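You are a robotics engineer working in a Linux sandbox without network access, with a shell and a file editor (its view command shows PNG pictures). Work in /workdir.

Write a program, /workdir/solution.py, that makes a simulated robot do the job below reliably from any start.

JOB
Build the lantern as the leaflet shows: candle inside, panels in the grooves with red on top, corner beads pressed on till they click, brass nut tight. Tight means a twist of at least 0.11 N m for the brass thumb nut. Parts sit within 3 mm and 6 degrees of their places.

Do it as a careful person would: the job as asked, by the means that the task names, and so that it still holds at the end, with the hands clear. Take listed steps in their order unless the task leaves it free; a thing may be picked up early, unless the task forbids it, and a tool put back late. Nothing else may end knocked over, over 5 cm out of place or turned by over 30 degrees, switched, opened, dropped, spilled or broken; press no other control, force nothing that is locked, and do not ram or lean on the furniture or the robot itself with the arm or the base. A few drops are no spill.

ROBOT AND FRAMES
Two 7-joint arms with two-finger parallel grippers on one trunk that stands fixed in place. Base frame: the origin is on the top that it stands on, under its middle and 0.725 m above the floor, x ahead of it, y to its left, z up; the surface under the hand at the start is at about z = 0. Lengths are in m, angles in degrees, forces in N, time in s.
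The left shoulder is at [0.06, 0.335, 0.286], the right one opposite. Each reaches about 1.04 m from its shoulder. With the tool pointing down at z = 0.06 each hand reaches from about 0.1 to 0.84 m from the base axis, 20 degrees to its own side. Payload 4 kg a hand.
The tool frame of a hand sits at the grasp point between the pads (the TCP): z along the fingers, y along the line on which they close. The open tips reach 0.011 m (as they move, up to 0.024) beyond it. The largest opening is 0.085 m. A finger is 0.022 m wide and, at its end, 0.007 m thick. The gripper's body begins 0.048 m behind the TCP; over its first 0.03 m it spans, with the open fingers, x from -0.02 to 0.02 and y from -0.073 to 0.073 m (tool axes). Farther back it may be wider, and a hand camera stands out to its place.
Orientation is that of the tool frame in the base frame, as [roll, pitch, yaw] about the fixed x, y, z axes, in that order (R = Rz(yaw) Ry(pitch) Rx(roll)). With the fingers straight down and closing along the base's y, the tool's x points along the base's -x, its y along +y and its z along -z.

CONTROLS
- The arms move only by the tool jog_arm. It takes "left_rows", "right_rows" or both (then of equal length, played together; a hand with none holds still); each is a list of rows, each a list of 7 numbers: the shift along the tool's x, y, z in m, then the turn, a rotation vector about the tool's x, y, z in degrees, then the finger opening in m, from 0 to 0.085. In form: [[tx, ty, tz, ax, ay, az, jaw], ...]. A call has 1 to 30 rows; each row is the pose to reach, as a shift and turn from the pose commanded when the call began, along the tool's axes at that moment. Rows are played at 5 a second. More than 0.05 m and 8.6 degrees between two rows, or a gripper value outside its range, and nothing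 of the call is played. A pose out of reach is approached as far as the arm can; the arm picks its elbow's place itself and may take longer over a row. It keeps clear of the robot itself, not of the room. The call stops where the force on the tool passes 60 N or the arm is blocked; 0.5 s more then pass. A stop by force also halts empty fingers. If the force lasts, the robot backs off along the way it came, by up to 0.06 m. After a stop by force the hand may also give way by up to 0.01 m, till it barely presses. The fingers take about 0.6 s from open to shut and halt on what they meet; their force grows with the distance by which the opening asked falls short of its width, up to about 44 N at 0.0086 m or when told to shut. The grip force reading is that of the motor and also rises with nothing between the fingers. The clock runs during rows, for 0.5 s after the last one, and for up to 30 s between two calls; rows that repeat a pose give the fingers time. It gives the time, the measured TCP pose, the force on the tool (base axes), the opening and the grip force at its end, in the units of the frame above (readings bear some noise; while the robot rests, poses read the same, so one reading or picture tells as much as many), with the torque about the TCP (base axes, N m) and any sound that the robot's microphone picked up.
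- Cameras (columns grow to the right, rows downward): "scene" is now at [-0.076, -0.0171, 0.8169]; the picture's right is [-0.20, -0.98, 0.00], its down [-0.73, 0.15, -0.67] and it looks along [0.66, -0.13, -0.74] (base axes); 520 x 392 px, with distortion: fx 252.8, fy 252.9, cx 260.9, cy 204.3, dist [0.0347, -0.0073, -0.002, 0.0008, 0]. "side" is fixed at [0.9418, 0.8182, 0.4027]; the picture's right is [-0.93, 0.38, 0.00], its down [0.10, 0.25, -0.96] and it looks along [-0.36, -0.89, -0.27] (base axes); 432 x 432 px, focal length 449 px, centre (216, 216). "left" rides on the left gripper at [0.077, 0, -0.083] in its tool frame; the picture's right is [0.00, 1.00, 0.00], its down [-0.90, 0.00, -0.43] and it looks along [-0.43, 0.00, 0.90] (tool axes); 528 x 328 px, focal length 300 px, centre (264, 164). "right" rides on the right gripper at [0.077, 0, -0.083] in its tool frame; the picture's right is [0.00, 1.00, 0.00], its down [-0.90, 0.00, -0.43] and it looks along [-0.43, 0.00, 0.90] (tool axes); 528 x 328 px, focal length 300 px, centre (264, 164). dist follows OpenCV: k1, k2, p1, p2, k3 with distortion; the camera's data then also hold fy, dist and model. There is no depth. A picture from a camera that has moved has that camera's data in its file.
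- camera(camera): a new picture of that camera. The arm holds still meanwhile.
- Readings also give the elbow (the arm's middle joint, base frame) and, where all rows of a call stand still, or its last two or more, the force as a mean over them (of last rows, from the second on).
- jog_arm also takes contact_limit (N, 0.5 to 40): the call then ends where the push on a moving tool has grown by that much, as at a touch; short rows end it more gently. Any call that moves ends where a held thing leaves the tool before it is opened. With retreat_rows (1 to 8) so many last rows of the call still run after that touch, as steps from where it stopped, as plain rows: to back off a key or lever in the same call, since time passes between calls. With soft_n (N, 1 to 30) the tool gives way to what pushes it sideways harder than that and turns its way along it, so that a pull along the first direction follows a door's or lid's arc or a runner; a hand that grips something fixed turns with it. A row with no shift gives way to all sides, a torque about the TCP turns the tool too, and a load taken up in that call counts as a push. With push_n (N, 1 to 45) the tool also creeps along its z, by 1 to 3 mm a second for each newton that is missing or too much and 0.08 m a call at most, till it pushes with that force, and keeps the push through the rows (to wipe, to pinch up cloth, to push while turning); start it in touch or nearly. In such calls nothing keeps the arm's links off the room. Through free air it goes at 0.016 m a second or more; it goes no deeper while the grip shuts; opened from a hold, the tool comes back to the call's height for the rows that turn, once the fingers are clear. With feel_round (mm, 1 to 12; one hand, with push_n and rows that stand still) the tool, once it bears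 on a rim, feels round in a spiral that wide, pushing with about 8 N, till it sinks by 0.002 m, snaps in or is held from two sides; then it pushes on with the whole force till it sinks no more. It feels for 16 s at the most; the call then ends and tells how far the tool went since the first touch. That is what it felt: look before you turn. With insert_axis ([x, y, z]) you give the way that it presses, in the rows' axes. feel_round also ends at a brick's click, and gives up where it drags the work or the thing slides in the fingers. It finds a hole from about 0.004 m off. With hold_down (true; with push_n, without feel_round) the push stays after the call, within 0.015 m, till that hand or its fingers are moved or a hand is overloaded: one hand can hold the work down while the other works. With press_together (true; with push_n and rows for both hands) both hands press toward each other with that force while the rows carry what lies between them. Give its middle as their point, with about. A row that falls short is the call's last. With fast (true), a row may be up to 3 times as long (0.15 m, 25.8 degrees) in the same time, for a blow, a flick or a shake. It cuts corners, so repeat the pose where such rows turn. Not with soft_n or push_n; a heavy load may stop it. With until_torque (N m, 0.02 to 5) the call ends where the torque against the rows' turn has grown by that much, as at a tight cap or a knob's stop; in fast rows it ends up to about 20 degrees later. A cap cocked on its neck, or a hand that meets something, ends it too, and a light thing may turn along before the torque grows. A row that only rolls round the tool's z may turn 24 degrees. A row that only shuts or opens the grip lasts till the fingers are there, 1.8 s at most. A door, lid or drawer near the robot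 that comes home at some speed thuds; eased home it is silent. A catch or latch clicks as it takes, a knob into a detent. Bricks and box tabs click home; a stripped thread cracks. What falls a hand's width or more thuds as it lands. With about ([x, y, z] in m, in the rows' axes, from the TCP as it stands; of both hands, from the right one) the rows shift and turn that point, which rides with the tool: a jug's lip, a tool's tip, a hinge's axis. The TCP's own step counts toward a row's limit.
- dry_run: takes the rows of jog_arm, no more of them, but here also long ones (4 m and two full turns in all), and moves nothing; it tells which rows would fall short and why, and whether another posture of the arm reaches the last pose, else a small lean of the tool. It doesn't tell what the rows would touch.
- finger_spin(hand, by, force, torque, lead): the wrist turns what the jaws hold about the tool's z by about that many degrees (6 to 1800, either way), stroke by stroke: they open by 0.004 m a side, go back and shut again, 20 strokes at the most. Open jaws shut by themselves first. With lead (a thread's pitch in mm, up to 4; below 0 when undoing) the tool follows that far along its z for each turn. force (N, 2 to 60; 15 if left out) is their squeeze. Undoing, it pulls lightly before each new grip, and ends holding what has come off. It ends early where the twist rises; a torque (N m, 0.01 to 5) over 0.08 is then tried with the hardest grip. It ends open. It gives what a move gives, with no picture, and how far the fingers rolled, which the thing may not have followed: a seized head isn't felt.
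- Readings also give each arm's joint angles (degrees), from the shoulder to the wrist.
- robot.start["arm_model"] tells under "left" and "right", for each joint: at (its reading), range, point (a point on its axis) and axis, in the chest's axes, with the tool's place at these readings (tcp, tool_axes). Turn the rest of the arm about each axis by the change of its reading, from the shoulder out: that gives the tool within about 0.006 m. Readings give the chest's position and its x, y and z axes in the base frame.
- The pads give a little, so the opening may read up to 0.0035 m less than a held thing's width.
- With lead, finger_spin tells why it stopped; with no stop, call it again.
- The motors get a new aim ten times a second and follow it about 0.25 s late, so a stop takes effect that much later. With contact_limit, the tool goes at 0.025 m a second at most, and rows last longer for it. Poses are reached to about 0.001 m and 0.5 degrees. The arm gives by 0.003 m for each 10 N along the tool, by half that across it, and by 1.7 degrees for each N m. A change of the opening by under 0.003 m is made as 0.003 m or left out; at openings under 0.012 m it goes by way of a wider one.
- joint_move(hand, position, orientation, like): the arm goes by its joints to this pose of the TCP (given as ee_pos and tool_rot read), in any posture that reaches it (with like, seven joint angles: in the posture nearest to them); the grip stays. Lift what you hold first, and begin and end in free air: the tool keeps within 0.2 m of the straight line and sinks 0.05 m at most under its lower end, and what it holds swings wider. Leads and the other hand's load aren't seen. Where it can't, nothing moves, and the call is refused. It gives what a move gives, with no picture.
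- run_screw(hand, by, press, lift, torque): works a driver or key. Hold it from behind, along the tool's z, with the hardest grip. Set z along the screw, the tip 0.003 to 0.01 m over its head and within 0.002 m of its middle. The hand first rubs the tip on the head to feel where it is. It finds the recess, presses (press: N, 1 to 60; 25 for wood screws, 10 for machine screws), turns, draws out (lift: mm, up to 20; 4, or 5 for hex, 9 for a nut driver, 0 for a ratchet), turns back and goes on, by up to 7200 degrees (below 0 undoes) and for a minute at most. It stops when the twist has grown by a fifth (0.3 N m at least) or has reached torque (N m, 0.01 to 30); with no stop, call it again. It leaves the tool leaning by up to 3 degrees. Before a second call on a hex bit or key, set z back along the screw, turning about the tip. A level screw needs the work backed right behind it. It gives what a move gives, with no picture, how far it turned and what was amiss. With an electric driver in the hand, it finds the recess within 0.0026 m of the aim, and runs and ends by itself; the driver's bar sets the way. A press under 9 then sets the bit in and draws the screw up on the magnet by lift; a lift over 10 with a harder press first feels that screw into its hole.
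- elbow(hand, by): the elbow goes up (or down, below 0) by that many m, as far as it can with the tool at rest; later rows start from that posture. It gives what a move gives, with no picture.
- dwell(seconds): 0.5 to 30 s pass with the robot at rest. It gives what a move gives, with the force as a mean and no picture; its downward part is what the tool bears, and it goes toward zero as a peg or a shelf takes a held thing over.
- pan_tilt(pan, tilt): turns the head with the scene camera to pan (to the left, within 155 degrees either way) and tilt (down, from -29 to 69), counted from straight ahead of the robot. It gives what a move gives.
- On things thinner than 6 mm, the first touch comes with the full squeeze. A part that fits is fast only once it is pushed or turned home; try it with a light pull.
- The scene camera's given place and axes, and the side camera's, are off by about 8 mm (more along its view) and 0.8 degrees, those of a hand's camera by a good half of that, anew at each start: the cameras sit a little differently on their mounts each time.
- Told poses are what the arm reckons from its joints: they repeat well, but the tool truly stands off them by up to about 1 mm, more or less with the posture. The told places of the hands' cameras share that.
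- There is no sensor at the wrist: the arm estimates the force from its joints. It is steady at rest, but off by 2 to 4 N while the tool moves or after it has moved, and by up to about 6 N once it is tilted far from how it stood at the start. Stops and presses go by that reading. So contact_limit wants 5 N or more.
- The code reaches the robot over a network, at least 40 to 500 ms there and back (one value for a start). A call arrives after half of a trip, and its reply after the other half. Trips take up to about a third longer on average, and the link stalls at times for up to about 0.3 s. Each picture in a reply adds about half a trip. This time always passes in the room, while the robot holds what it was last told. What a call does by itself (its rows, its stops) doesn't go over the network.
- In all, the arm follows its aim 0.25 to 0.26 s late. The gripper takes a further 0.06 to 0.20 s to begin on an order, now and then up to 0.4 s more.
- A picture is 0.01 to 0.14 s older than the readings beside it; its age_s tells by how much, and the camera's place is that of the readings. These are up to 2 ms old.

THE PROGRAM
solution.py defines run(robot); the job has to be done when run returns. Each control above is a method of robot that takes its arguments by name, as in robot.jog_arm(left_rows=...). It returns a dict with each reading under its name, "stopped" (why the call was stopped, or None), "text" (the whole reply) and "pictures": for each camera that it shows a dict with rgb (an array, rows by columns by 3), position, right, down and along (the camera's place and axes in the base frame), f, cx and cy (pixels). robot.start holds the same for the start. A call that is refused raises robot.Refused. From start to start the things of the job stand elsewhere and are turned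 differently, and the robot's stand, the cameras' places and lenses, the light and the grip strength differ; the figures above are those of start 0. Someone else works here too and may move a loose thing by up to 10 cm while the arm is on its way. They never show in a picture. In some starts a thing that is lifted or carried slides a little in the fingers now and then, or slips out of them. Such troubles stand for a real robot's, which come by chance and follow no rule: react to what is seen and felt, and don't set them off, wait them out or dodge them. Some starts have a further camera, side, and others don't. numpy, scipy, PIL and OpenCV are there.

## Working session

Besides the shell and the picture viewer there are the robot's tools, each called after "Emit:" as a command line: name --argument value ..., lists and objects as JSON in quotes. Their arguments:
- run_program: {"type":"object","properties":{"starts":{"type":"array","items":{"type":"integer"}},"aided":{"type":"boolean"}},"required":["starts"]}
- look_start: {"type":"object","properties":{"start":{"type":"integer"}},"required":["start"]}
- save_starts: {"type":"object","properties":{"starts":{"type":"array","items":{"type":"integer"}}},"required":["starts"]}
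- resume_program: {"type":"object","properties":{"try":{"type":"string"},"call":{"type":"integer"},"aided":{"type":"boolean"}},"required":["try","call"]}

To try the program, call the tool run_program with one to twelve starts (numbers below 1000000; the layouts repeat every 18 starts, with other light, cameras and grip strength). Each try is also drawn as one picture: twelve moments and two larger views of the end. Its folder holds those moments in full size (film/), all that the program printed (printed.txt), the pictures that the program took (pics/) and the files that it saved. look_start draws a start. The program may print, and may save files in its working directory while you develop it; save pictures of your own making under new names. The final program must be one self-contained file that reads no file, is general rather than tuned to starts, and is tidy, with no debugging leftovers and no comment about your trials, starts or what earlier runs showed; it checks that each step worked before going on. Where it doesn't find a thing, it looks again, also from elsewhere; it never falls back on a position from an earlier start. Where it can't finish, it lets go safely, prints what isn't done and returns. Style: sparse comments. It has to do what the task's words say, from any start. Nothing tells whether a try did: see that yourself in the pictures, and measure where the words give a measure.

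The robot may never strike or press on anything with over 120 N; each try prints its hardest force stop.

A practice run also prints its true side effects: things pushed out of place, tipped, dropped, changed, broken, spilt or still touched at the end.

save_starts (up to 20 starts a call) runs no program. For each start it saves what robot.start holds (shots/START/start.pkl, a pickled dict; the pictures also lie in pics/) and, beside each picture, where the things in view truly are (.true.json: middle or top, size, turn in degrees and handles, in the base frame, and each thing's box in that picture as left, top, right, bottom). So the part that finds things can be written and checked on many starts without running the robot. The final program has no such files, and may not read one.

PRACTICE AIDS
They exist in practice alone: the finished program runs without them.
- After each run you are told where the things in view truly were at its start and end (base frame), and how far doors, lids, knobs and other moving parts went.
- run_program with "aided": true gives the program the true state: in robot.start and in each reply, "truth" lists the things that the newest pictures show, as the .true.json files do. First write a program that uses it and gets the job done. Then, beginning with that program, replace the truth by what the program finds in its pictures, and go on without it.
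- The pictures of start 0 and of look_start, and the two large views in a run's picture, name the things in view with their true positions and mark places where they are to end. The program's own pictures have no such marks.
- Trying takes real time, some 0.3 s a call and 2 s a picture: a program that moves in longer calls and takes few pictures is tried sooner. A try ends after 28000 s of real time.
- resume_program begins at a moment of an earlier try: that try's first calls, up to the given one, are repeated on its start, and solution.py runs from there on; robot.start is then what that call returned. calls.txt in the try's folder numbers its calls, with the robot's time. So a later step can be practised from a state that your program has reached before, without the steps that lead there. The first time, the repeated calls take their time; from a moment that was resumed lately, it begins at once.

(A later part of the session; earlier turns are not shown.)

```bash
cd /workdir && sed -n 620,1180p solution.py
```

```text
        for view, weights in zip(views, maps):
            u, v = np.moveaxis(np.clip(view.project(cloud) + 0.5, 0, view.size - 1).astype(int), 2, 0)
            sight = places - view.cam[:3, 3]
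            size = np.abs(np.einsum("ni,nij->nj", sight, R)) @ faces / np.linalg.norm(sight, axis=1) ** 3
            total += weights[v, u, paint].mean(1) * size
        return total

    def breed():
        places = np.c_[RANDOM.uniform(*np.transpose(area), (6000, 2)), 0.01 + 0.16 * RANDOM.random(6000) ** 2]
        turns = Rotation.from_quat(RANDOM.normal(size=(6000, 4)))
        for spread in np.geomspace(1, 0.03, 24):
            parents = np.argsort(-merit(places, turns))[:60].repeat(20)
            change = RANDOM.normal(size=(1200, 6)) * spread * (np.arange(1200) % 20 > 0)[:, None]
            places = places[parents] + 0.015 * change[:, :3]
            turns = turns[parents] * Rotation.from_rotvec(0.4 * change[:, 3:])
        return pose(places[0], turns[0].as_matrix())

    found = []
    for T in (breed() @ shift(z=-kind.middle) for _ in range(3)):
        if kind is PANEL:
            found.append(refine(views, kind, T, bodies(known), (8, 5, 3, 2, 2)))
        if kind is POST:
            found.append(refit_post(views, T, known, [0]))
        else:
            level = max(apply(T, kind.shape.points)[:, 2].min(), 0)
            found.append(match(views, kind, apply(T, Z * kind.middle), 0.012, [level], bodies(known),
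                               stances(kind, askew=True)))
    return surest(found)


def refit_post(views, T, known, slides=(-6, 0, 6)):
    """The best fit of a fallen post near this pose, either way round and at any roll."""
    guesses = (along(apply(T, Z * POST.middle), way * T[:3, 2]) @ turn(Z, roll) @ shift(z=slide * MM - POST.middle)
               for way, roll, slide in itertools.product((1, -1), (0, 30, 60), slides))
    return surest(refine(views, POST, guess, bodies(known), (8, 5, 3, 2, 2)) for guess in guesses)


def find_on_base(views, base, known):
    """A post that lies on the base or against its edge, where its colour does not set it off."""
    found = [match(views, POST, base[:3, 3], radius, [level], bodies(known),
                   [turn(Z, way) @ turn(Y, lean) for way in range(0, 360, 6) for lean in leans])
             for radius, level, leans in ((0.1, BASE_TOP, [90]), (0.13, MAT_TOP, [78, 102]))]
    return surest(found + [refit_post(views, thing.T, known) for thing in found])


# ---------------------------------------------------------------- hands

class Trouble(Exception):
    """A step went wrong and may be tried again."""


class Stuck(Exception):
    """The job cannot go on."""


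class Hand:
    """One arm. `aim` is its commanded pose, `at` its measured one and `held` the load's pose in the tool frame.

    `bias` brings its readings into the frame shared with the other arm; `knack` is the offset at which posts go in."""

    def __init__(self, robot, side):
        self.robot, self.side = robot, side
        self.sign = 1 if side == "left" else -1
        self.shoulder = np.array([0.06, 0.335 * self.sign, 0.286])
        self.mount, self.offset, self.lever, self.mat = MOUNT.copy(), np.zeros(3), np.zeros(3), None
        self.bias, self.knack, self.clicks = np.zeros(3), np.zeros(3), 0
        self.read(robot.start)
        self.aim, self.jaw = self.at.copy(), 0.085
        self.load = self.held = self.refuge = self.base = None
        self.shunned, self.fell_short = [], False

    def read(self, reply):
        self.reply = reply
        get = lambda name: reply[f"{self.side}_{name}"]
        turned = Rotation.from_euler("xyz", get("tool_rot"), degrees=True).as_matrix()
        self.at, self.elbow = pose(get("ee_pos") - self.bias, turned), np.array(get("elbow"))
        self.force, self.twist, self.opening = np.array(get("contact_force")), get("wrist_torque")[2], get("opening")
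        self.joints = get("joint angles")
        self.clicks += any(word in line for line in reply["text"].splitlines() if line.startswith("heard")
                           for word in ("snap", "click"))

    def order(self, control, **arguments):
        try:
            self.read(getattr(self.robot, control)(**arguments))
        except self.robot.Refused as refusal:
            raise Trouble(f"a move was refused ({refusal})")
        return self.reply["stopped"]

    def look(self):
        return View(self.robot.camera(camera=self.side)["pictures"][self.side], self)

    def align(self, views):
        """Relates the camera's told poses to the tool's readings, by a shift in either frame."""
        terms = np.vstack([np.c_[np.eye(3), view.told[:3, :3]] for view in views] + [np.diag([0.4] * 3 + [0.1] * 3)])
        misses = np.concatenate([view.reading - view.told[:3, 3] for view in views] + [np.zeros(6)])
        self.offset, self.lever = np.split(np.linalg.lstsq(terms, misses, rcond=None)[0], 2)

    def bearing(self, T):
        return azimuth(T[:3, 3] - self.shoulder)

    def posture(self, T):
        """With the elbow up: how much further the arm could reach, and the forearm's direction."""
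        wrist = apply(T, -WRIST * Z)
        stretch, line = np.linalg.norm(wrist - self.shoulder), unit(wrist - self.shoulder)
        droop = np.arccos(np.clip((FOREARM ** 2 + stretch ** 2 - UPPER_ARM ** 2) / (2 * FOREARM * stretch), -1, 1))
        forearm = line * np.cos(droop) + unit(line * line[2] - Z) * np.sin(droop)
        return min(0.714 - stretch, 0.55 * (wrist[2] - FOREARM * forearm[2] - 0.41)), forearm

    def strain(self, T, most_roll=150):
        """How awkward a pose is for the arm; infinite beyond its limits."""
        spare, forearm = self.posture(T)
        wrist, other_shoulder = apply(T, -WRIST * Z), self.shoulder * (1, -1, 1)
        if spare < 0 or np.linalg.norm(wrist - self.shoulder) < 0.27 or np.hypot(*(wrist - other_shoulder)[:2]) < 0.17:
            return np.inf
        x, y, z = forearm @ T[:3, :3]
        bend, roll = np.degrees([np.arccos(z), np.arctan2(y, x)])
        upright = wrap(yaw_of(T @ FLIP) - self.bearing(T) + 180)
        if not 25 < bend < 108 or max(abs(roll), abs(upright)) > most_roll or abs(roll - upright) > 110:
            return np.inf
        failures = sum(gap(P, T) < 0.012 and np.abs(P - T).max() < 0.4 for P in self.shunned)
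        return (max(0.044 - spare, 0) / 0.04) ** 2 + (roll / 140) ** 4 + 1.5 * failures

    def within_reach(self, T, pivot, spare=0.0):
        """The pose, leant outwards about the pivot as far as the arm needs."""
        axis = unit(np.cross(pivot - self.shoulder, Z))
        leant = (pose(pivot) @ turn(axis, angle) @ pose(-pivot) @ T for angle in range(46))
        return next((P for P in leant if self.posture(P)[0] > spare), T)

    def swivel(self):
        """How far the elbow has swung off its highest place."""
        line = unit(apply(self.at, -WRIST * Z) - self.shoulder)
        arm, up = self.elbow - self.shoulder, unit(Z - line * line[2])
        return np.degrees(np.arctan2(abs(arm @ np.cross(up, line)), arm @ up))

    def heading(self, T):
        """The tool's yaw, counted the way round that the wrist allows."""
        middle = self.bearing(T) + self.sign * 176
        return middle + wrap(yaw_of(T @ FLIP) - middle)

    def path(self, start, end, step=0.045):
        yaws = self.heading(start), self.heading(end)
        if abs(yaws[1] - yaws[0]) > 345:
            yaws = yaws[0], yaws[0] + wrap(yaws[1] - yaws[0])
        leans = [rotvec(turn(Z, -yaw) @ T @ FLIP) for yaw, T in zip(yaws, (start, end))]
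        swing = abs(yaws[1] - yaws[0]) + np.linalg.norm(leans[1] - leans[0])
        count = int(np.ceil(max(gap(start, end) / step, swing / 8.2, 1) - 1e-6))
        mix = lambda a, b, s: a + (b - a) * s
        return [flat(mix(start[:3, 3], end[:3, 3], s), mix(*yaws, s)) @ nudge([0, 0, 0, *np.radians(mix(*leans, s))])
                @ FLIP for s in np.arange(1, count + 1) / count]

    def track(self, *corners, step):
        legs = [(a, b) for a, b in zip(corners, corners[1:]) if not np.allclose(a, b)]
        return [corners[0], *(T for leg in legs for T in self.path(*leg, step))]

    def play(self, poses, jaw, **options):
        rows = [[*map(float, (inv(self.aim) @ T)[:3, 3]), *map(float, rotvec(inv(self.aim) @ T)), float(jaw)]
                for T in poses]
        stopped, self.jaw = self.order("jog_arm", **{self.side + "_rows": rows}, **options), jaw
        self.aim = self.at.copy() if stopped or "short by" in self.reply["text"] else poses[-1]
        if self.load and (self.opening < self.load.kind.width - 2.5 * MM or "left the tool" in (stopped or "")):
            self.load.lost_at, name, self.load = self.at[:3, 3], self.load.kind.name, None
            raise Trouble(f"the {name} left the fingers")
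        return stopped

    def move(self, *targets, jaw=None, step=0.045, rest=0, **options):
        """Goes through the targets in straight lines; returns why it stopped early, if it did."""
        poses = [self.aim]
        for target in targets or [self.aim]:
            poses += self.path(poses[-1], target, step)
        poses = poses[1:] + [poses[-1]] * rest
        for first in range(0, len(poses), 30):
            stopped = self.play(poses[first:first + 30], self.jaw if jaw is None else jaw, **options)
            if stopped:
                return stopped
        return None

    def go(self, *targets, **options):
        """A move that should meet nothing."""
        stopped = self.move(*targets, **options)
        if gap(self.at, self.aim) > 4 * MM:
            self.aim = self.at.copy()
            if np.linalg.norm(self.force) < 8:
                stopped = self.move(targets[-1], **options)
        if stopped or gap(self.at, targets[-1]) > 6 * MM:
            self.fell_short = "short by" in self.reply["text"]
            raise Trouble(f"the {self.side} arm did not get there ({stopped or 'it fell short'})")

    def swing(self, *targets, jaw=None):
        """A long move, in legs between which the elbow is put up again."""
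        poses = self.track(self.aim, *targets, step=0.045)[1:] or [targets[-1]]
        while poses:
            if self.swivel() > 20:
                self.order("elbow", hand=self.side, by=0.3)
            count = next((k for k, T in enumerate(poses) if angle_between(self.aim, T) > 75), len(poses))
            self.go(*poses[:count], jaw=jaw, step=0.046)
            poses = poses[count:]

    def unwind(self):
        """Brings an empty arm that fell short, or is bent over backwards, into the plain posture."""
        backwards = self.joints[5] < 0 or abs(self.joints[0]) > 100 and self.joints[1] < 0
        if not self.load and (self.fell_short or backwards):
            self.move(shift(z=max(0.38 - self.aim[2, 3], 0)) @ self.aim)
            self.fell_short = False
            self.order("joint_move", hand=self.side, position=[0.5, 0.4 * self.sign, 0.38], orientation=[180, 0, 0],
                       like=[-8, 25, 0, 65, 0, 90, 8])
            self.aim = self.at.copy()

    def settle(self, target, point, within=0.65 * MM):
        """Works off what friction leaves between the target and a point that rides with the tool."""
        for _ in range(3):
            miss = apply(target, point) - apply(self.at, point)
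            if np.hypot(*miss[:2]) < within and abs(miss[2]) < 1.2 * MM:
                break
            self.go(pose(miss * np.clip(1 - 0.5 * MM / np.linalg.norm(miss), 0.5, 1)) @ self.aim)
        self.aim = target.copy()


# ---------------------------------------------------------------- planning

class Room:
    """The mat and what stands on it, as obstacles for a hand."""

    def __init__(self, mat, things):
        self.mat = mat
        self.points = np.vstack([apply(thing.T, thing.kind.shape.cloud) for thing in things]
                                + [apply(thing.T, EAVES.cloud) for thing in things if thing.kind is FRAME])

    def floor(self, points, margin=2 * MM):
        return MAT_TOP * np.all(np.abs(apply(inv(self.mat), points)[..., :2]) < MAT_HALF + margin, -1)

    def clearance(self, shape, T):
        corners = apply(T, shape.points)
        near = np.all((self.points > corners.min(0) - 0.02) & (self.points < corners.max(0) + 0.02), 1)
        return shape.distance(apply(inv(T), self.points[near]))

    def cost(self, hand, T, width, opening, rise, margin=2.2 * MM, most_roll=150):
        """The price of working at this pose and rising straight from it."""
        cost = max(hand.strain(P, most_roll) for P in (T, shift(z=rise) @ T))
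        if np.isinf(cost):
            return cost
        shut, wide = gripper(round(width / MM)), gripper(round(opening / MM))
        corners = np.vstack([apply(T, shut.points), apply(T, wide.points)])
        if (corners[:, 2] - self.floor(corners)).min() < 1.4 * MM:
            return np.inf
        clearance = self.clearance(wide, T)
        if clearance < margin:
            return np.inf
        # The leaflet stands between the mat and the robot, on the right.
        low = corners[(corners[:, 2] < 0.28) & (corners[:, 1] < self.mat[1, 3] + 0.06)]
        overhang, lean = max(self.mat[0, 3] - MAT_HALF[0] - low[:, 0].min(initial=1), 0), tilt_of(T @ FLIP)
        if overhang > 0.03 and lean > 30:
            return np.inf
        return cost + 2 * max(1 - clearance / 0.012, 0) ** 2 + (overhang / 0.05) ** 2 + (lean / 50) ** 4

    def free_spots(self, near, radius):
        """Places on the mat with room round them, the best first."""
        grid = [apply(self.mat, (x, y, 0)) * (1, 1, 0) + Z * MAT_TOP
                for x in np.arange(-0.09, 0.1, 0.03) for y in np.arange(-0.36, 0.37, 0.04)]
        room = np.array([np.hypot(*(self.points - p)[:, :2].T).min() for p in grid]) - radius
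        order = np.argsort([0.05 * np.linalg.norm(p - near) - min(r, 0.07) for p, r in zip(grid, room)])
        return [grid[k] for k in order if room[k] > 0.018]


Plan = collections.namedtuple("Plan", "cost hand grasp opening start goal final scoop", defaults=[False, ()])
NO_PLAN = Plan(np.inf, *[None] * 5)


def cheapest(*plans):
    return min(plans, key=lambda option: option.cost)


@functools.lru_cache(None)
def grasps(kind, pitches):
    """Tool poses in the thing's frame, each with its price and opening, the plainest first."""
    options = []
    for pitch, back, spare in itertools.product(pitches, (0, 2.5, 5, 7.5), (14, 8)):
        if abs(pitch) < 25:
            depth = kind.depth - 0.011 * abs(np.sin(np.radians(pitch))) - back * MM
        else:
            depth = min(kind.depth, 0.38 * kind.width) - back * MM
        if depth < -1.6 * MM or kind is NUT and not pitch and back > 2.5:
            continue
        asides = [(0, 0)] + [(0, 25), (0, 50)] * (kind is POST and abs(pitch) > 25)
        for aside, lower in asides + [(-4, 0), (4, 0)] * (not kind.sides and (kind is not NUT or pitch != 0)):
            grasp = (shift(z=kind.hold - lower * MM) @ FLIP @ turn(Y, pitch)
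                     @ shift(aside * MM, 0, depth - tip(kind.width)))
            cost = 0.8 * (abs(pitch) / 12) ** 0.8 + abs(aside) / 4 + lower / 25 + back / 3 + (14 - spare) / 5
            options.append((cost, grasp, kind.width + spare * MM))
    return sorted(options, key=lambda option: option[0])


def spins(kind, T):
    """The poses that look the same as T and leave the fingers about level."""
    if not kind.sides:
        T = along(T[:3, 3], T[:3, 2])
        T = T @ turn(Z, -yaw_of(T) * (tilt_of(T) < 14))
    poses = np.array([T @ turn(Z, angle) for angle in range(0, 360, 360 // (kind.sides or 24))])
    return poses[np.abs(poses[:, 2, 1]) < {0: 0.25, 2: 0.85, 4: 0.72}[kind.sides]]


def plan(room, hands, kind, start, goal, pitches, stroke=0.0):
    """The best way to move a thing from start to goal in one grasp, or None."""
    best = None
    ends = (spins(kind, start), 0.03), (spins(kind, goal), max(stroke + 0.012, 0.03))
    for cost, grasp, opening in grasps(kind, pitches):
        if best and cost > best.cost:
            break
        steep = [(poses[(poses @ grasp)[:, 2, 2] < -0.55], rise) for poses, rise in ends]
        for hand in hands if all(len(poses) for poses, _ in steep) else ():
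            total, chosen = cost, []
            for poses, rise in steep:
                prices = [room.cost(hand, T @ grasp, kind.width, opening, rise) for T in poses]
                total += min(prices)
                chosen.append(poses[np.argmin(prices)])
                if total >= (best.cost if best else np.inf):
                    break
            else:
                best = Plan(total, hand, grasp, opening, *chosen)
    return best


STEEP = (0, -8, 8, -15, 15, -22, 22)
HALFWAY = (-45, 45, -36, 36, -54, 54)
SLANTED = STEEP + HALFWAY + tuple(sign * pitch for pitch in (70, 80, 90, 100, 110, 120, 135) for sign in (-1, 1))


def resting(kind, spot, yaw=0.0, tilt=0.0):
    """A pose just above the mat, with the middle over the spot."""
    T = turn(Z, yaw) @ turn(Y, tilt) @ shift(z=-kind.middle)
    return pose(spot) @ shift(z=MM - apply(T, kind.shape.points)[:, 2].min()) @ T


def panel_holds(T, opening):
    """Ways to take a fallen panel by its rim: price, grasp, the tool's pose as it shuts and its poses before that.

    To scoop, the lower fingertip goes under an edge; the fingers pinch it and raise the panel till it is in line."""
    edges = itertools.product(range(0, 360, 90), (0, -15, 15, -30, 30), (0, -22, 22))
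    corners = itertools.product(range(45, 360, 90), [0], (0, -7, 7, -13, 13))
    for angle, aside, skew in [*edges, *corners]:
        reach = {0: 0.054, 90: 0.0465}.get(angle % 180, 0.06)
        rim = T @ shift(z=PANEL.middle) @ turn(Y, angle) @ shift(aside * MM, 0, reach) @ turn(Y, skew)
        rim, price = rim @ turn(Z, 180 * (rim[2, 1] < 0)), abs(aside) / 30 + abs(skew) / 15
        for facing in FLIP, FLIP @ turn(Z, 180):
            shut = facing @ shift(z=-tip(PANEL.width))
            for depth in 36, 22, 12:
                tool = rim @ shift(z=-depth * MM) @ shut
                yield price + (36 - depth) / 12, inv(T) @ tool, tool, ()
            for lift, sink in itertools.product((20, 32, 45, 55), (8, 5, 3.4, 2.4)) if reach < 0.06 else ():
                sine, inward = np.sin(np.radians(lift)), (sink + 2) / np.tan(np.radians(lift)) + 2.5
                pad = turn(X, -lift) @ shift(0, opening / 2, tip(opening)) @ facing
                scoop = [rim @ shift(0, -(1.5 + sink) * MM, out * MM) @ pad for out in (4 + abs(skew) / 5, -inward)]
                grasp = inv(T) @ rim @ shift(z=-(sink + 1) / sine * MM) @ shut
                yield price + 6 - sink / 2 + lift / 30, grasp, shift(z=2 * reach * sine + 0.012) @ scoop[1], scoop


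def plan_to_rack(room, hands, T, slots, opening=0.02):
    """The best way to stand a fallen panel in the rack, with its red end as near the top as may be; or None."""
    # A panel is the easiest to turn up when its red end points at the robot and it stands near the middle.
    ends = [(price + 3 * rank * (angle != 0),
             slot @ shift(z=height) @ turn(Y, angle) @ turn(Z, spin) @ shift(z=-PANEL.middle))
            for angle, height, price in ((0, 0.054, 0), (-90, 0.0465, 15), (90, 0.0465, 30), (180, 0.054, 45))
            for rank, slot in enumerate(sorted(slots, key=lambda slot: abs(slot[1, 3]))) for spin in (0, 180)]
    now = min((price for price, goal in ends if gap(T, goal) < 0.025 and angle_between(T, goal) < 20), default=np.inf)
    cost = lambda hand, P, rise=0: room.cost(hand, P, PANEL.width, opening, rise, most_roll=168)
    jaws = Shape([box(22, opening / MM, (-14, 24))])
    holds = [hold for hold in panel_holds(T, opening) if room.clearance(jaws, hold[2]) > 0]
    holds.sort(key=lambda hold: hold[0])
    best = NO_PLAN
    for (price, grasp, tool, scoop), hand in itertools.product(holds, hands):
        first = scoop[0] if scoop else tool
        for P in (*scoop[::-1], tool, pose(0.03 * Thing(PANEL, T).way_out(first)) @ first):
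            price += cost(hand, P) / 2 if price < best.cost and tool[2, 2] < -0.5 else np.inf
        for extra, goal in ends:
            if extra < now and price + extra < best.cost and (goal @ grasp)[2, 2] < -0.5:
                total = price + extra + cost(hand, goal @ grasp, 0.04)
                best = cheapest(best, Plan(total, hand, grasp, opening, tool @ inv(grasp), goal, scoop=scoop))
    return best if best.hand else None


def pushes(room, hands, T):
    """Straight pushes on the edges of a lying panel, each as long as it can be: hand, first pose and shift."""
    middle, bulk = apply(T, Z * PANEL.middle), Shape([box(93, 24, (0, 108))])
    least = min(room.clearance(bulk, T), 0) - 3 * MM
    free = lambda way: room.floor(apply(way, middle), -0.016) and room.clearance(bulk, way @ T) > least
    for angle, slant in itertools.product(range(0, 360, 90), (0, -12, 12, -24, 24)):
        out = unit((T @ turn(Y, angle))[:3, 2] * (1, 1, 0))
        way = apply(turn(Z, slant), -out)
        ways = list(itertools.takewhile(free, (pose(way * length) for length in np.arange(0.004, 0.27, 0.004))))
        spot = middle + way * ((0.0465 if angle % 180 else 0.054) + 0.011) / (way @ out)
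        spot[2], options = room.floor(spot) + 2 * MM, []
        for hand, side in itertools.product(hands, (-90, 90)):
            first = hand.within_reach(down(spot + Z * tip(0), azimuth(out) + side), spot, 0.02)
            costs = (room.cost(hand, P @ first, 0, 0, 0.03) for P in [np.eye(4), *ways])
            costs = list(itertools.takewhile(np.isfinite, costs))
            if len(costs) > 4:
                options.append((max(costs) - len(costs), (hand, first, ways[len(costs) - 2])))
        if options:
            yield min(options, key=lambda option: option[0])[1]


def plan_push(room, hands, T, slots, depth=2):
    """The price and first push of the best way to where a lying panel juts over the mat's edge and can be scooped."""
    options = []
    for push in pushes(room, hands, T):
        scoop = plan_to_rack(room, hands, push[2] @ T, slots)
        options.append((scoop.cost if scoop else np.inf, push))
    if depth > 1 and all(np.isinf(price) for price, _ in options):
        options = [(plan_push(room, hands, push[2] @ T, slots, depth - 1)[0], push) for _, push in options[::2]]
    return min(options, key=lambda option: option[0], default=(np.inf, None))


def snatch(room, hands, T):
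    """The best grasp on a hemmed-in post at a heading off its own, so that the closing fingers turn it; or None."""
    best = NO_PLAN
    for skew, height, pitch in itertools.product(sorted(range(-36, 37, 4), key=abs), range(18, 92, 4), (-90, 90)):
        grasp = shift(z=height * MM) @ FLIP @ turn(Y, pitch) @ shift(z=6.5 * MM - tip(POST.width))
        opening = POST.width / np.cos(np.radians(skew)) + 0.022 * np.tan(np.radians(abs(skew))) + 7 * MM
        price = abs(skew) / 8 + abs(height - 55) / 20
        for tool, hand in itertools.product(spins(POST, T) @ grasp @ turn(Z, skew), hands):
            if tool[2, 2] < -0.55 and price < best.cost:
                cost = price + room.cost(hand, tool, POST.width, opening, 0.08)
                best = cheapest(best, Plan(cost, hand, grasp, opening, tool @ inv(grasp), None))
    return best if best.hand else None


def onward(room, move, kind, goal):
    """The move, ended at this goal; or None."""
    cost = lambda T: move.cost + room.cost(move.hand, T @ move.grasp, kind.width, move.opening, 0.03)
    best = cheapest(NO_PLAN, *(move._replace(cost=cost(T), goal=T) for T in spins(kind, goal)))
    return best if best.hand else None


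def route(room, hands, thing, goal, slots, next_hands):
    """The next move for a thing: to the goal if it can, else to a better stance on the mat; or None."""
    kind = thing.kind
    pitches = (0,) if kind is NUT else STEEP + HALFWAY * (kind is POST and thing.fallen)
    direct = plan(room, hands, kind, thing.T, goal, pitches, kind.stroke)
    if direct:
        return direct._replace(final=True)
    if kind is PANEL:
        return plan_to_rack(room, hands, thing.T, slots) if thing.fallen else None
    places = room.free_spots(thing.middle, kind.radius)[:10]
    for spot in places if kind is not POST else ():
        upright = plan(room, hands, kind, thing.T, resting(kind, spot), SLANTED)
        if upright:
            return upright
    skewed = snatch(room, hands, thing.T) if kind is POST else None
    escape = None
    for spot in places:
        options = []
        for lying in (resting(kind, spot, yaw, 90) for yaw in range(0, 360, 30)):
            if room.clearance(kind.shape, lying) > 0.01 and room.floor(apply(lying, kind.shape.points)).all():
                after = goal if kind is POST else resting(kind, spot)
                second = plan(room, next_hands, kind, shift(z=-MM) @ lying, after, HALFWAY)
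                plain = skewed and onward(room, skewed, kind, lying)
                first = second and (plan(room, hands, kind, thing.T, lying, SLANTED) or plain)
                if first:
                    options.append(first._replace(cost=first.cost + second.cost))
                if np.linalg.norm(spot - thing.middle) > 0.05:
                    escape = escape or plain
        if options:
            return cheapest(*options)
    return escape


# ---------------------------------------------------------------- the job

KIT = {FRAME: 1, ROOF: 1, PANEL: 4, POST: 4, CANDLE: 1, BEAD: 4, NUT: 1}
TWIST, PITCH = 0.2, 1 * MM


class Step:
    """A part's place, seen from the base; with `aside`, a place on the mat for that very thing."""

    def __init__(self, kind, place, aside=None):
        self.kind, self.place, self.aside, self.tries = kind, place, aside, 0


def leaflet():
    at = lambda kind, x, y, z, yaw=0: Step(kind, flat(np.array([x, y, z]) * MM, yaw))
    return [at(CANDLE, 0, 0, 0), *(at(POST, *c, 0) for c in CORNERS),
            *(at(PANEL, *side) for side in ((0, -52, 0), (52, 0, 0, 90), (-52, 0, 0, 90), (0, 52, 0))),
            at(FRAME, 0, 0, 110), *(at(BEAD, *c, 120) for c in CORNERS), at(ROOF, 0, 0, 120), at(NUT, 0, 0, 160)]


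def height_of(thing):
    z = apply(thing.T, thing.kind.shape.points)[:, 2]
    return z.min(), z.max()


def misfit(thing, goal):
    """How far a part is off its place where it is held, as a shift and an angle."""
    kind, off = thing.kind, inv(goal) @ thing.T
    yaw = abs(wrap(yaw_of(off), 360 / kind.sides)) if kind.sides else 0
    return apply(off, Z * kind.hold) - Z * kind.hold, max(tilt_of(off), yaw)


def in_place(thing, goal):
    off, angle = misfit(thing, goal)
    return np.hypot(*off[:2]) < 2.8 * MM and abs(off[2]) < 3.5 * MM and angle < 5


def on_its_way(thing, goal):
    """Whether a part is partly in its place already."""
    off, angle = misfit(thing, goal)
    return np.hypot(*off[:2]) < 2.5 * MM and off[2] < thing.kind.stroke and angle < 15


def likeliest(centre, missed, kind):
    """The spot most likely over the hole, given where the part came to rest before and how far up."""
    span = np.arange(-24, 25) * min(kind.play / 2, 0.2 * MM)
    grid = centre + np.stack(np.meshgrid(span, span, 0), -1).reshape(-1, 3)
    odds = (1 + ((grid - centre) ** 2).sum(1) / (1.4 * MM) ** 2) ** -2
    if missed:
        apart = grid[:, None, :2] - np.array(missed)[:, :2]
        odds *= (1 - 0.7 * np.exp(-0.5 * (apart ** 2).sum(2) / kind.play ** 2)).prod(1)
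        if kind is POST:
            # The peg is chamfered, so it sinks the deeper the nearer it is to the hole.
            level = np.array(missed)[:, 2] - np.minimum(np.abs(apart).max(2), 2.1 * MM)
            odds *= ((1 + ((level - level.mean(1, keepdims=True)) / (1.2 * MM)) ** 2) ** -2).prod(1)
    return grid[odds.argmax()]


def persist(action, attempts=4):
    """Calls the action with the number of the attempt until it meets no trouble."""
    for attempt in range(attempts - 1):
        try:
            return action(attempt)
        except Trouble as trouble:
            print(f"{trouble}; looking again")
    return action(attempts - 1)


class Job:
    def __init__(self, robot):
        self.hands = [Hand(robot, "left"), Hand(robot, "right")]
        self.active, self.base, self.mat = self.hands[0], None, None
        self.fixed, self.loose, self.placed = [], [], []
        self.todo, self.troubled = leaflet(), False

    def others(self, *without):
        return [thing for thing in self.fixed + self.placed + self.loose if thing not in without]

    def room(self, *without):
        return Room(self.mat, self.others(*without))

    def slots(self, thing):
        """The poses of the rack's slots that no other thing takes up."""
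        return [rack.T for rack in self.fixed if rack.kind is RACKS[PANEL]
                and all(other is thing or np.hypot(*(other.middle - rack.middle)[:2]) > 0.03 for other in self.loose)]

    def route(self, thing, goal, hands):
        return route(self.room(thing), hands, thing, goal, self.slots(thing), self.hands)

    # ------------------------------------------------------------ moving about

    def overhead(self, hand, target):
        """Goes to a high pose by a high path."""
        up = hand.within_reach(shift(z=max(0.33 - hand.aim[2, 3], 0)) @ hand.aim, hand.aim[:3, 3], 0.014)
        hand.swing(up, hand.within_reach(target, target[:3, 3], 0.014), jaw=0.085)
```

```bash
cd /workdir && sed -n 1180,1480p solution.py
```

```text
    def park(self, hand):
        hand.unwind()
        self.overhead(hand, down((0.5, 0.5 * hand.sign, 0.33), 180))

    def use(self, hand):
        if self.active is not hand:
            self.park(self.active)
        self.active = hand
        hand.unwind()

    def travel(self, hand, target, jaw=None):
        """Up, across at the least height that clears everything, and down."""
        self.use(hand)
        room = self.room(hand.load)
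        openings = np.linspace(hand.opening, hand.opening if jaw is None else jaw, 3)
        parts = [(gripper(opening), np.eye(4)) for opening in {round(opening / MM) for opening in openings}]
        if hand.load:
            parts += [(hand.load.kind.shape, shift(z=slid) @ hand.held) for slid in (0, hand.load.kind.slack)]
        foot = max((apply(T, shape.points) for shape, T in parts), key=lambda points: points[:, 2].max())
        foot = Z * foot[:, 2].max()
        bottom = lambda T: min(apply(T @ P, shape.points)[:, 2].min() for shape, P in parts)
        reachable = lambda T: hand.within_reach(T, apply(T, foot))
        far = np.hypot(*(target - hand.aim)[:2, 3]) > 0.06
        most_lean = 10 if abs(hand.heading(target) - hand.heading(hand.aim)) > 20 else 25 if far else 180
        for height in np.arange(0.085 if far else 0.025, 0.26, 0.012):
            first, last = (shift(z=max(height - bottom(T), 0)) @ T for T in (hand.aim, target))
            level = [down(T[:3, 3], yaw_of(T @ FLIP)) for T in (first, last) if tilt_of(T @ FLIP) > most_lean]
            across = list(map(reachable, hand.track(first, *level, last, step=0.02)))
            if all(bottom(T) > 0.02 and room.clearance(shape, T @ P) > 0.012 for T in across for shape, P in parts):
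                break
        way = hand.track(hand.aim, first, *level, last, target, step=0.04)[1:] or [target]
        hand.swing(*map(reachable, way), jaw=jaw)

    # ------------------------------------------------------------ looking

    def survey(self, hand, stations):
        self.use(hand)
        views = []
        for x, y, lean in stations:
            self.overhead(hand, down((x, y, 0.31), 180, lean))
            views.append(hand.look())
        return views

    def sweep_table(self, hand, row):
        x, lean = ((0.56, 20), (0.46, 14), (0.6, 30))[row % 3]
        ys = (0.46, 0.26, 0.06) if hand.sign > 0 else (-0.42, -0.2, 0.02)
        return self.survey(hand, [(x, y + 0.07 * hand.sign * (row % 2), lean) for y in ys])

    def look_over(self, spot):
        x, y = np.clip(spot[0], 0.52, 0.6), spot[1]
        return self.survey(self.active, [(x, y - 0.09, 20), (x - 0.12, y, 25), (x, y + 0.09, 20)])

    def viewpoint(self, hand, room, target, yaw, lean=0.0, distance=0.16):
        """The nearest free pose from which the hand's camera sees the target, or None."""
        T = down((0, 0, 0), yaw, lean)
        eye, ray = apply(T, MOUNT[:3, 3]), (T @ MOUNT)[:3, :3] @ unit(np.array([0, -0.05, 1]))
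        for d in np.arange(distance, 0.37, 0.02):
            P = hand.within_reach(pose(target - eye - ray * d) @ T, target, 0.024)
            if np.isfinite(room.cost(hand, P, 0.085, 0.085, 0, 0.016)) and P[2, 3] > 0.085:
                return P
        return None

    def calibrate(self, hand, row):
        """Finds the base, then fits it and the camera's mount to views from all round; returns the first views."""
        views = self.sweep_table(hand, row)
        hand.mat, hand.mount, guess = mat_colour(views), MOUNT, self.base
        if guess is None or row:
            found = [thing for view in views for thing in find([view], BASE, ((0.3, 0.8), (-0.4, 0.4)), [], [MAT_TOP])
                     if thing.score > 0.6 and thing.fit.count > 80]
            if not found and guess is None:
                raise Trouble("the base was not found")
            if found:
                guess = flat((*surest(found).T[:2, 3], BASE_TOP), wrap(yaw_of(surest(found).T), 90))
        room, ahead = Room(guess, [Thing(BASE, guess)]), hand.bearing(guess) + 180
        for yaw, lean, distance in ((0, 0, 0.25), (60, 18, 0.27), (120, -10, 0.22), (60, -12, 0.3),
                                    (-60, 18, 0.23), (-120, 0, 0.27), (-60, -15, 0.23)):
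            T = self.viewpoint(hand, room, guess[:3, 3], ahead + yaw * hand.sign, lean, distance)
            if T is not None:
                hand.swing(hand.within_reach(shift(z=max(0.16 - T[2, 3], 0)) @ T, T[:3, 3], 0.014))
                views.append(hand.look())
        hand.align(views)

        def scene(x):
            hand.mount = MOUNT @ nudge(x[:6])
            return [(view, BASE.shape, pose(x[6:9]) @ guess @ turn(Z, np.degrees(x[9])), ()) for view in views]

        fit = Fit(scene, [0.005] * 3 + [0.015] * 3 + [0.008, 0.008, 0.0004, 0.04], (16, 12, 8, 5, 3, 2, 2))
        if fit.quality < 0.55:
            raise Trouble(f"the {hand.side} camera could not be checked against the base")
        hand.base = scene(fit.x)[0][2]
        self.base = flat((*hand.base[:2, 3], BASE_TOP), yaw_of(hand.base))
        return views[:3]

    def area(self, centre, half):
        """Spans in x and y round a centre, cut off at the table's far edge."""
        return np.minimum(np.c_[centre - half, centre + half], [[self.mat[0, 3] + 0.198], [np.inf]])

    def take_stock(self, views, least):
        """Adds the parts that are not yet known; tells whether all are."""
        missing = lambda kind: KIT[kind] - sum(thing.kind is kind for thing in self.others())
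        for margin, kind in itertools.product((0.015, 0.13), KIT):
            area = self.area(self.mat[:2, 3], MAT_HALF + margin)
            if self.troubled and missing(kind):
                thing = find_fallen(views, kind, area, self.others())
                self.loose += [thing] * bool(thing.score > least - 0.05 and self.apart(thing))
            levels = [MAT_TOP + 2 * MM * (kind is POST)] if kind in RACKS else [0, MAT_TOP]
            doubt = 0.12 * (kind is POST and not self.troubled)
            self.loose += find(views, kind, area, self.others(), levels, missing(kind), least - doubt)
        return not any(map(missing, KIT))

    def apart(self, thing):
        return all(np.linalg.norm(thing.middle - other.middle) > 0.012 for other in self.loose + self.placed)

    def search_table(self, views=(), first_row=0):
        views = list(views)
        for row in range(first_row, 4):
            if views and self.take_stock(views, 0.6 - 0.05 * row):
                return
            views = views[-6:] + [view for hand in sorted(self.hands, key=lambda hand: hand is not self.active)
                                  for view in self.sweep_table(hand, row)]
        self.take_stock(views, 0.45)

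    def prepare(self):
        left, right = self.hands
        views = persist(functools.partial(self.calibrate, right)) + persist(functools.partial(self.calibrate, left))
        self.base = flat((*(left.base + right.base)[:2, 3] / 2, BASE_TOP), (yaw_of(left.base) + yaw_of(right.base)) / 2)
        for hand in self.hands:
            hand.bias = (hand.base - self.base)[:3, 3]
            hand.at, hand.aim = pose(-hand.bias) @ hand.at, pose(-hand.bias) @ hand.aim
        self.mat, self.fixed = self.base, [Thing(BASE, self.base)]
        persist(lambda attempt: self.search_table(views, 1))
        self.fixed += [Thing(RACKS[thing.kind], flat((*thing.T[:2, 3], MAT_TOP), yaw_of(self.base)))
                       for thing in self.loose if thing.kind in RACKS]

    def look_round(self, hand, thing, yaw):
        """Views of a thing from different sides."""
        room, others = self.room(), bodies(self.others(thing))
        count, distance, most_hidden = (3, 0.2, 0.6) if thing.fallen else (2, 0.16, 0.3)
        target = thing.middle if thing.fallen else apply(thing.T, Z * (thing.kind.middle + thing.kind.hold) / 2)
        crown, options = apply(thing.T, thing.kind.shape.cloud), {}
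        crown = crown[crown[:, 2] > crown[:, 2].max() - (0.04 if thing.fallen else 5 * MM)]
        for offset in (45, -45, 20, -20, 75, -75, 105, -105, 135, -135, 180):
            if len(options) < count and all(abs(wrap(offset - taken)) >= 55 for taken in options):
                T = self.viewpoint(hand, room, target, yaw + offset, distance=distance)
                if T is not None and hidden(apply(T, MOUNT[:3, 3]), crown, others).mean() < most_hidden:
                    options[offset] = T
        if not options:
            raise Trouble(f"there is no clear view of the {thing.kind.name}")
        views = []
        for T in sorted(options.values(), key=lambda T: abs(hand.heading(T) - hand.heading(hand.aim))):
            self.travel(hand, T, 0.085)
            views.append(hand.look())
        return views

    def measure(self, thing, views, anew):
        """The thing as these views show it, near where it is thought to be."""
        kind, others = thing.kind, bodies(self.others(thing))
        fits = [refine(views, kind, thing.T, others, reaches)
                for reaches in [(6, 4, 3, 2, 2), (3, 2, 2)] + [(14, 10, 7, 5, 3, 2, 2)] * (kind is PANEL)]
        doubtful = max(fit.score for fit in fits) < 0.55
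        if anew or doubtful:
            level = height_of(thing)[0]
            levels = [0, MAT_TOP] + [level] * int(level > MAT_TOP + MM)
            fits.append(match(views, kind, thing.middle, 0.012, levels, others))
        if thing.fallen and anew:
            fits.append(find_fallen(views, kind, self.area(thing.middle[:2], 0.12), self.others(thing)))
            if kind is POST:
                fits.append(refit_post(views, surest(fits).T, self.others(thing)))
        best = surest(fits)
        if not kind.sides and tilt_of(best.T) < 14:
            upright = refine(views, kind, pose(best.middle - Z * kind.middle), others, spread=(0.004, 1e-4))
            on_edge = len(set(self.room().floor(apply(best.T, kind.shape.points)))) > 1
            if upright.score > best.score - (0.03 if on_edge else 0.12):
                best = upright
        return best

    def follow_base(self, views):
        """Takes the plans along if the base has moved."""
        base = self.fixed[0]
        seen = refine(views, BASE, self.base, bodies(self.others(base)), (6, 4, 3, 2, 2))
        if seen.score < 0.55:
            seen = match(views, BASE, self.base[:3, 3], 0.11, [MAT_TOP], bodies(self.loose))
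        now = flat((*seen.T[:2, 3], BASE_TOP), yaw_of(self.base) + wrap(yaw_of(seen.T) - yaw_of(self.base), 90))
        if seen.score > 0.5 and (gap(now, self.base) > 1.5 * MM or angle_between(now, self.base) > 1.5):
            for thing in (base, *self.placed):
                thing.T = now @ inv(self.base) @ thing.T
            self.base = now

    def search_lantern(self, views, kind, goal):
        """Looks for a lost part in its place and on top of the lantern."""
        others, top = bodies(self.others()), apply(self.base, 0.12 * Z)
        landed = refine(views, kind, goal, others)
        if landed.score < 0.6 and goal[2, 3] > 0.1:
            levels = goal[2, 3] + np.array([-0.01, 0, 0.01, 0.022]) if kind in LEANS else top[2:]
            landed = match(views, kind, top, 0.07, levels, others, stances(kind, askew=True))
        elif landed.score < 0.6 and kind is POST:
            landed = find_fallen(views, POST, self.area(top[:2], 0.2), self.others())
            if landed.score < 0.65:
                landed = surest([landed, find_on_base(views[:3], self.base, self.others())])
        if landed.score > (0.5 if kind in (POST, *LEANS) else 0.6) and self.apart(landed):
            self.loose.append(landed)

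    def review(self, step):
        """After a trouble: checks the lantern so far, and finds what was lost."""
        lost = [thing for thing in self.loose if thing.lost_at is not None]
        views = self.look_over(self.base[:3, 3])
        for thing in lost:
            if np.hypot(*(thing.lost_at - self.base[:3, 3])[:2]) > 0.1:
                views += self.look_over(thing.lost_at)
        self.loose = [thing for thing in self.loose if thing not in lost]
        self.follow_base(views)
        if any(thing.kind is step.kind for thing in lost):
            self.search_lantern(views, step.kind, self.base @ step.place)
        self.search_table(views)
        for thing in [thing for thing in self.placed[::-1] if thing.kind in RACKS and step.kind in (*RACKS, FRAME)]:
            seen = refine(views, thing.kind, thing.T, bodies(self.others(thing)), (3, 2, 2))
            if seen.fit.count > 30 and seen.score < 0.3:
                self.placed.remove(thing)
                self.loose.append(thing)
                self.todo.insert(0, Step(thing.kind, inv(self.base) @ thing.T))

    def measure_load(self, hand):
        """Sees how the thing now sits in the fingers."""
        kind, view = hand.load.kind, hand.look()
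        pivot, sag = shift(z=tip(kind.width) - 0.012), inv(hand.at)[:3, :3] @ -Z
        others = bodies(self.others(hand.load))

        def held(x, slid):
            return (pose(sag * (slid[0] + x[0]) + np.cross(Y, sag) * slid[1])
                    @ pivot @ nudge(x[1:]) @ inv(pivot) @ hand.held)

        spread = [3 * MM, 0.7 * MM, 0.15 * MM, 0.2 * MM, 0.002, 0.03 if kind.sides else 0.01, 0.002]
        asides = (0, -3 * MM, 3 * MM, -6 * MM, 6 * MM) if hand.load.fallen else (0,)
        fits = {slid: Fit(lambda x: [(view, kind.shape, view.tool @ held(x, slid), others)], spread, (6, 4, 3, 2))
                for slid in itertools.product(np.arange(-3 * MM, kind.slack + MM, 3 * MM), asides)}
        # A thing slides down in the fingers rather than up.
        doubt = lambda slid, sunk: min(4 * np.hypot(sunk, slid[1]), 0.05) + 25 * max(-sunk - 0.5 * MM, 0)
        slid = max(fits, key=lambda slid: fits[slid].quality - doubt(slid, slid[0] + fits[slid].x[0]))
        if fits[slid].quality > 0.4:
            hand.held = held(fits[slid].x, slid)

    # ------------------------------------------------------------ handling

    def clear_of(self, thing, T, opening):
        """The tool pose drawn back till the fingertips are clear of the thing."""
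        way = thing.way_out(T)
        top = (apply(thing.T, thing.kind.shape.points) @ way).max()
        tips = (apply(T, gripper(round(opening / MM)).solids[0]) @ way).min()
        return pose(way * (top + 0.012 - tips)) @ T

    def grip(self, thing, move, views):
        """Closes the fingers on the thing after a last look; tells whether it was still there."""
        kind, hand, way = thing.kind, move.hand, [*move.scoop, move.start @ move.grasp]
        self.travel(hand, hand.within_reach(self.clear_of(thing, way[0], move.opening), thing.middle), move.opening)
        seen = self.measure(thing, views + [hand.look()], anew=False)
        last = seen.fit.hits[-1]
        if last.sum() < 0.3 * len(last) - 2 or np.linalg.norm(seen.middle - thing.middle) > 2.5 * MM:
            return False
        change = seen.T @ inv(thing.T) if kind.sides else pose(seen.middle - thing.middle)
        (first, *rest), thing.T = [change @ T for T in way], seen.T
        for rack in self.fixed:
            if rack.kind is RACKS.get(kind) and gap(rack.T, thing.T) < 0.008:
                rack.T = flat((*thing.T[:2, 3], MAT_TOP), yaw_of(rack.T))
        if hand.move(pose(thing.way_out(first) * 3 * MM) @ first, step=0.004, contact_limit=7):
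            raise Trouble(f"the fingers met something at the {kind.name}")
        hand.go(first)
        hand.settle(first, Z * tip(kind.width))
        if rest:
            self.scoop(hand, *rest)
        off = inv(hand.at) @ hand.aim
        hand.move(jaw=0)
        if abs(hand.opening - kind.width) > 2 * MM:
            raise Trouble(f"the {kind.name} is not gripped right")
        hand.load, hand.held = thing, shift(off[0, 3], 0, off[2, 3]) @ turn(Y, rotvec(off)[1]) @ inv(move.grasp)
        return True

    def scoop(self, hand, under, raised):
        """Gets the lower fingertip as far under a panel's edge as it can, pinches the edge and raises it."""
        sunk = shift(z=min(self.lower(hand, hand.aim, MM, 3 * MM) + 0.4 * MM, 0))
        hand.move(sunk @ under, step=2 * MM, contact_limit=7)
        hand.move(jaw=0, rest=1)
        hand.go(raised, step=0.005)

    def push(self, thing):
        """Pushes a lying panel towards the mat's edge, where a finger gets under it."""
        price, push = plan_push(self.room(thing), self.hands, thing.T, self.slots(thing))
        if np.isinf(price):
            raise Trouble("no grasp reaches the panel")
        hand, first, way = push
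        self.travel(hand, shift(z=0.012) @ first, 0)
        hand.settle(shift(z=0.012) @ first, Z * tip(0))
        start = shift(z=self.lower(hand, first, 1.5 * MM, 0.006)) @ first
        hand.move(pose(unit(way[:3, 3]) * 4 * MM) @ way @ start, step=0.004, contact_limit=8)
        moved = (hand.at - first)[:3, 3] * (1, 1, 0)
        thing.T = pose(moved - unit(moved) * 4 * MM) @ thing.T
        hand.go(pose(0.03 * Z - unit(moved) * 4 * MM) @ hand.aim, step=0.01)

    def lower(self, hand, target, step=MM, over=1.5 * MM):
        """Feels its way down to the target; returns how far above it the hand ends."""
        hand.move(shift(z=-over) @ target, step=step, contact_limit=6.5)
```

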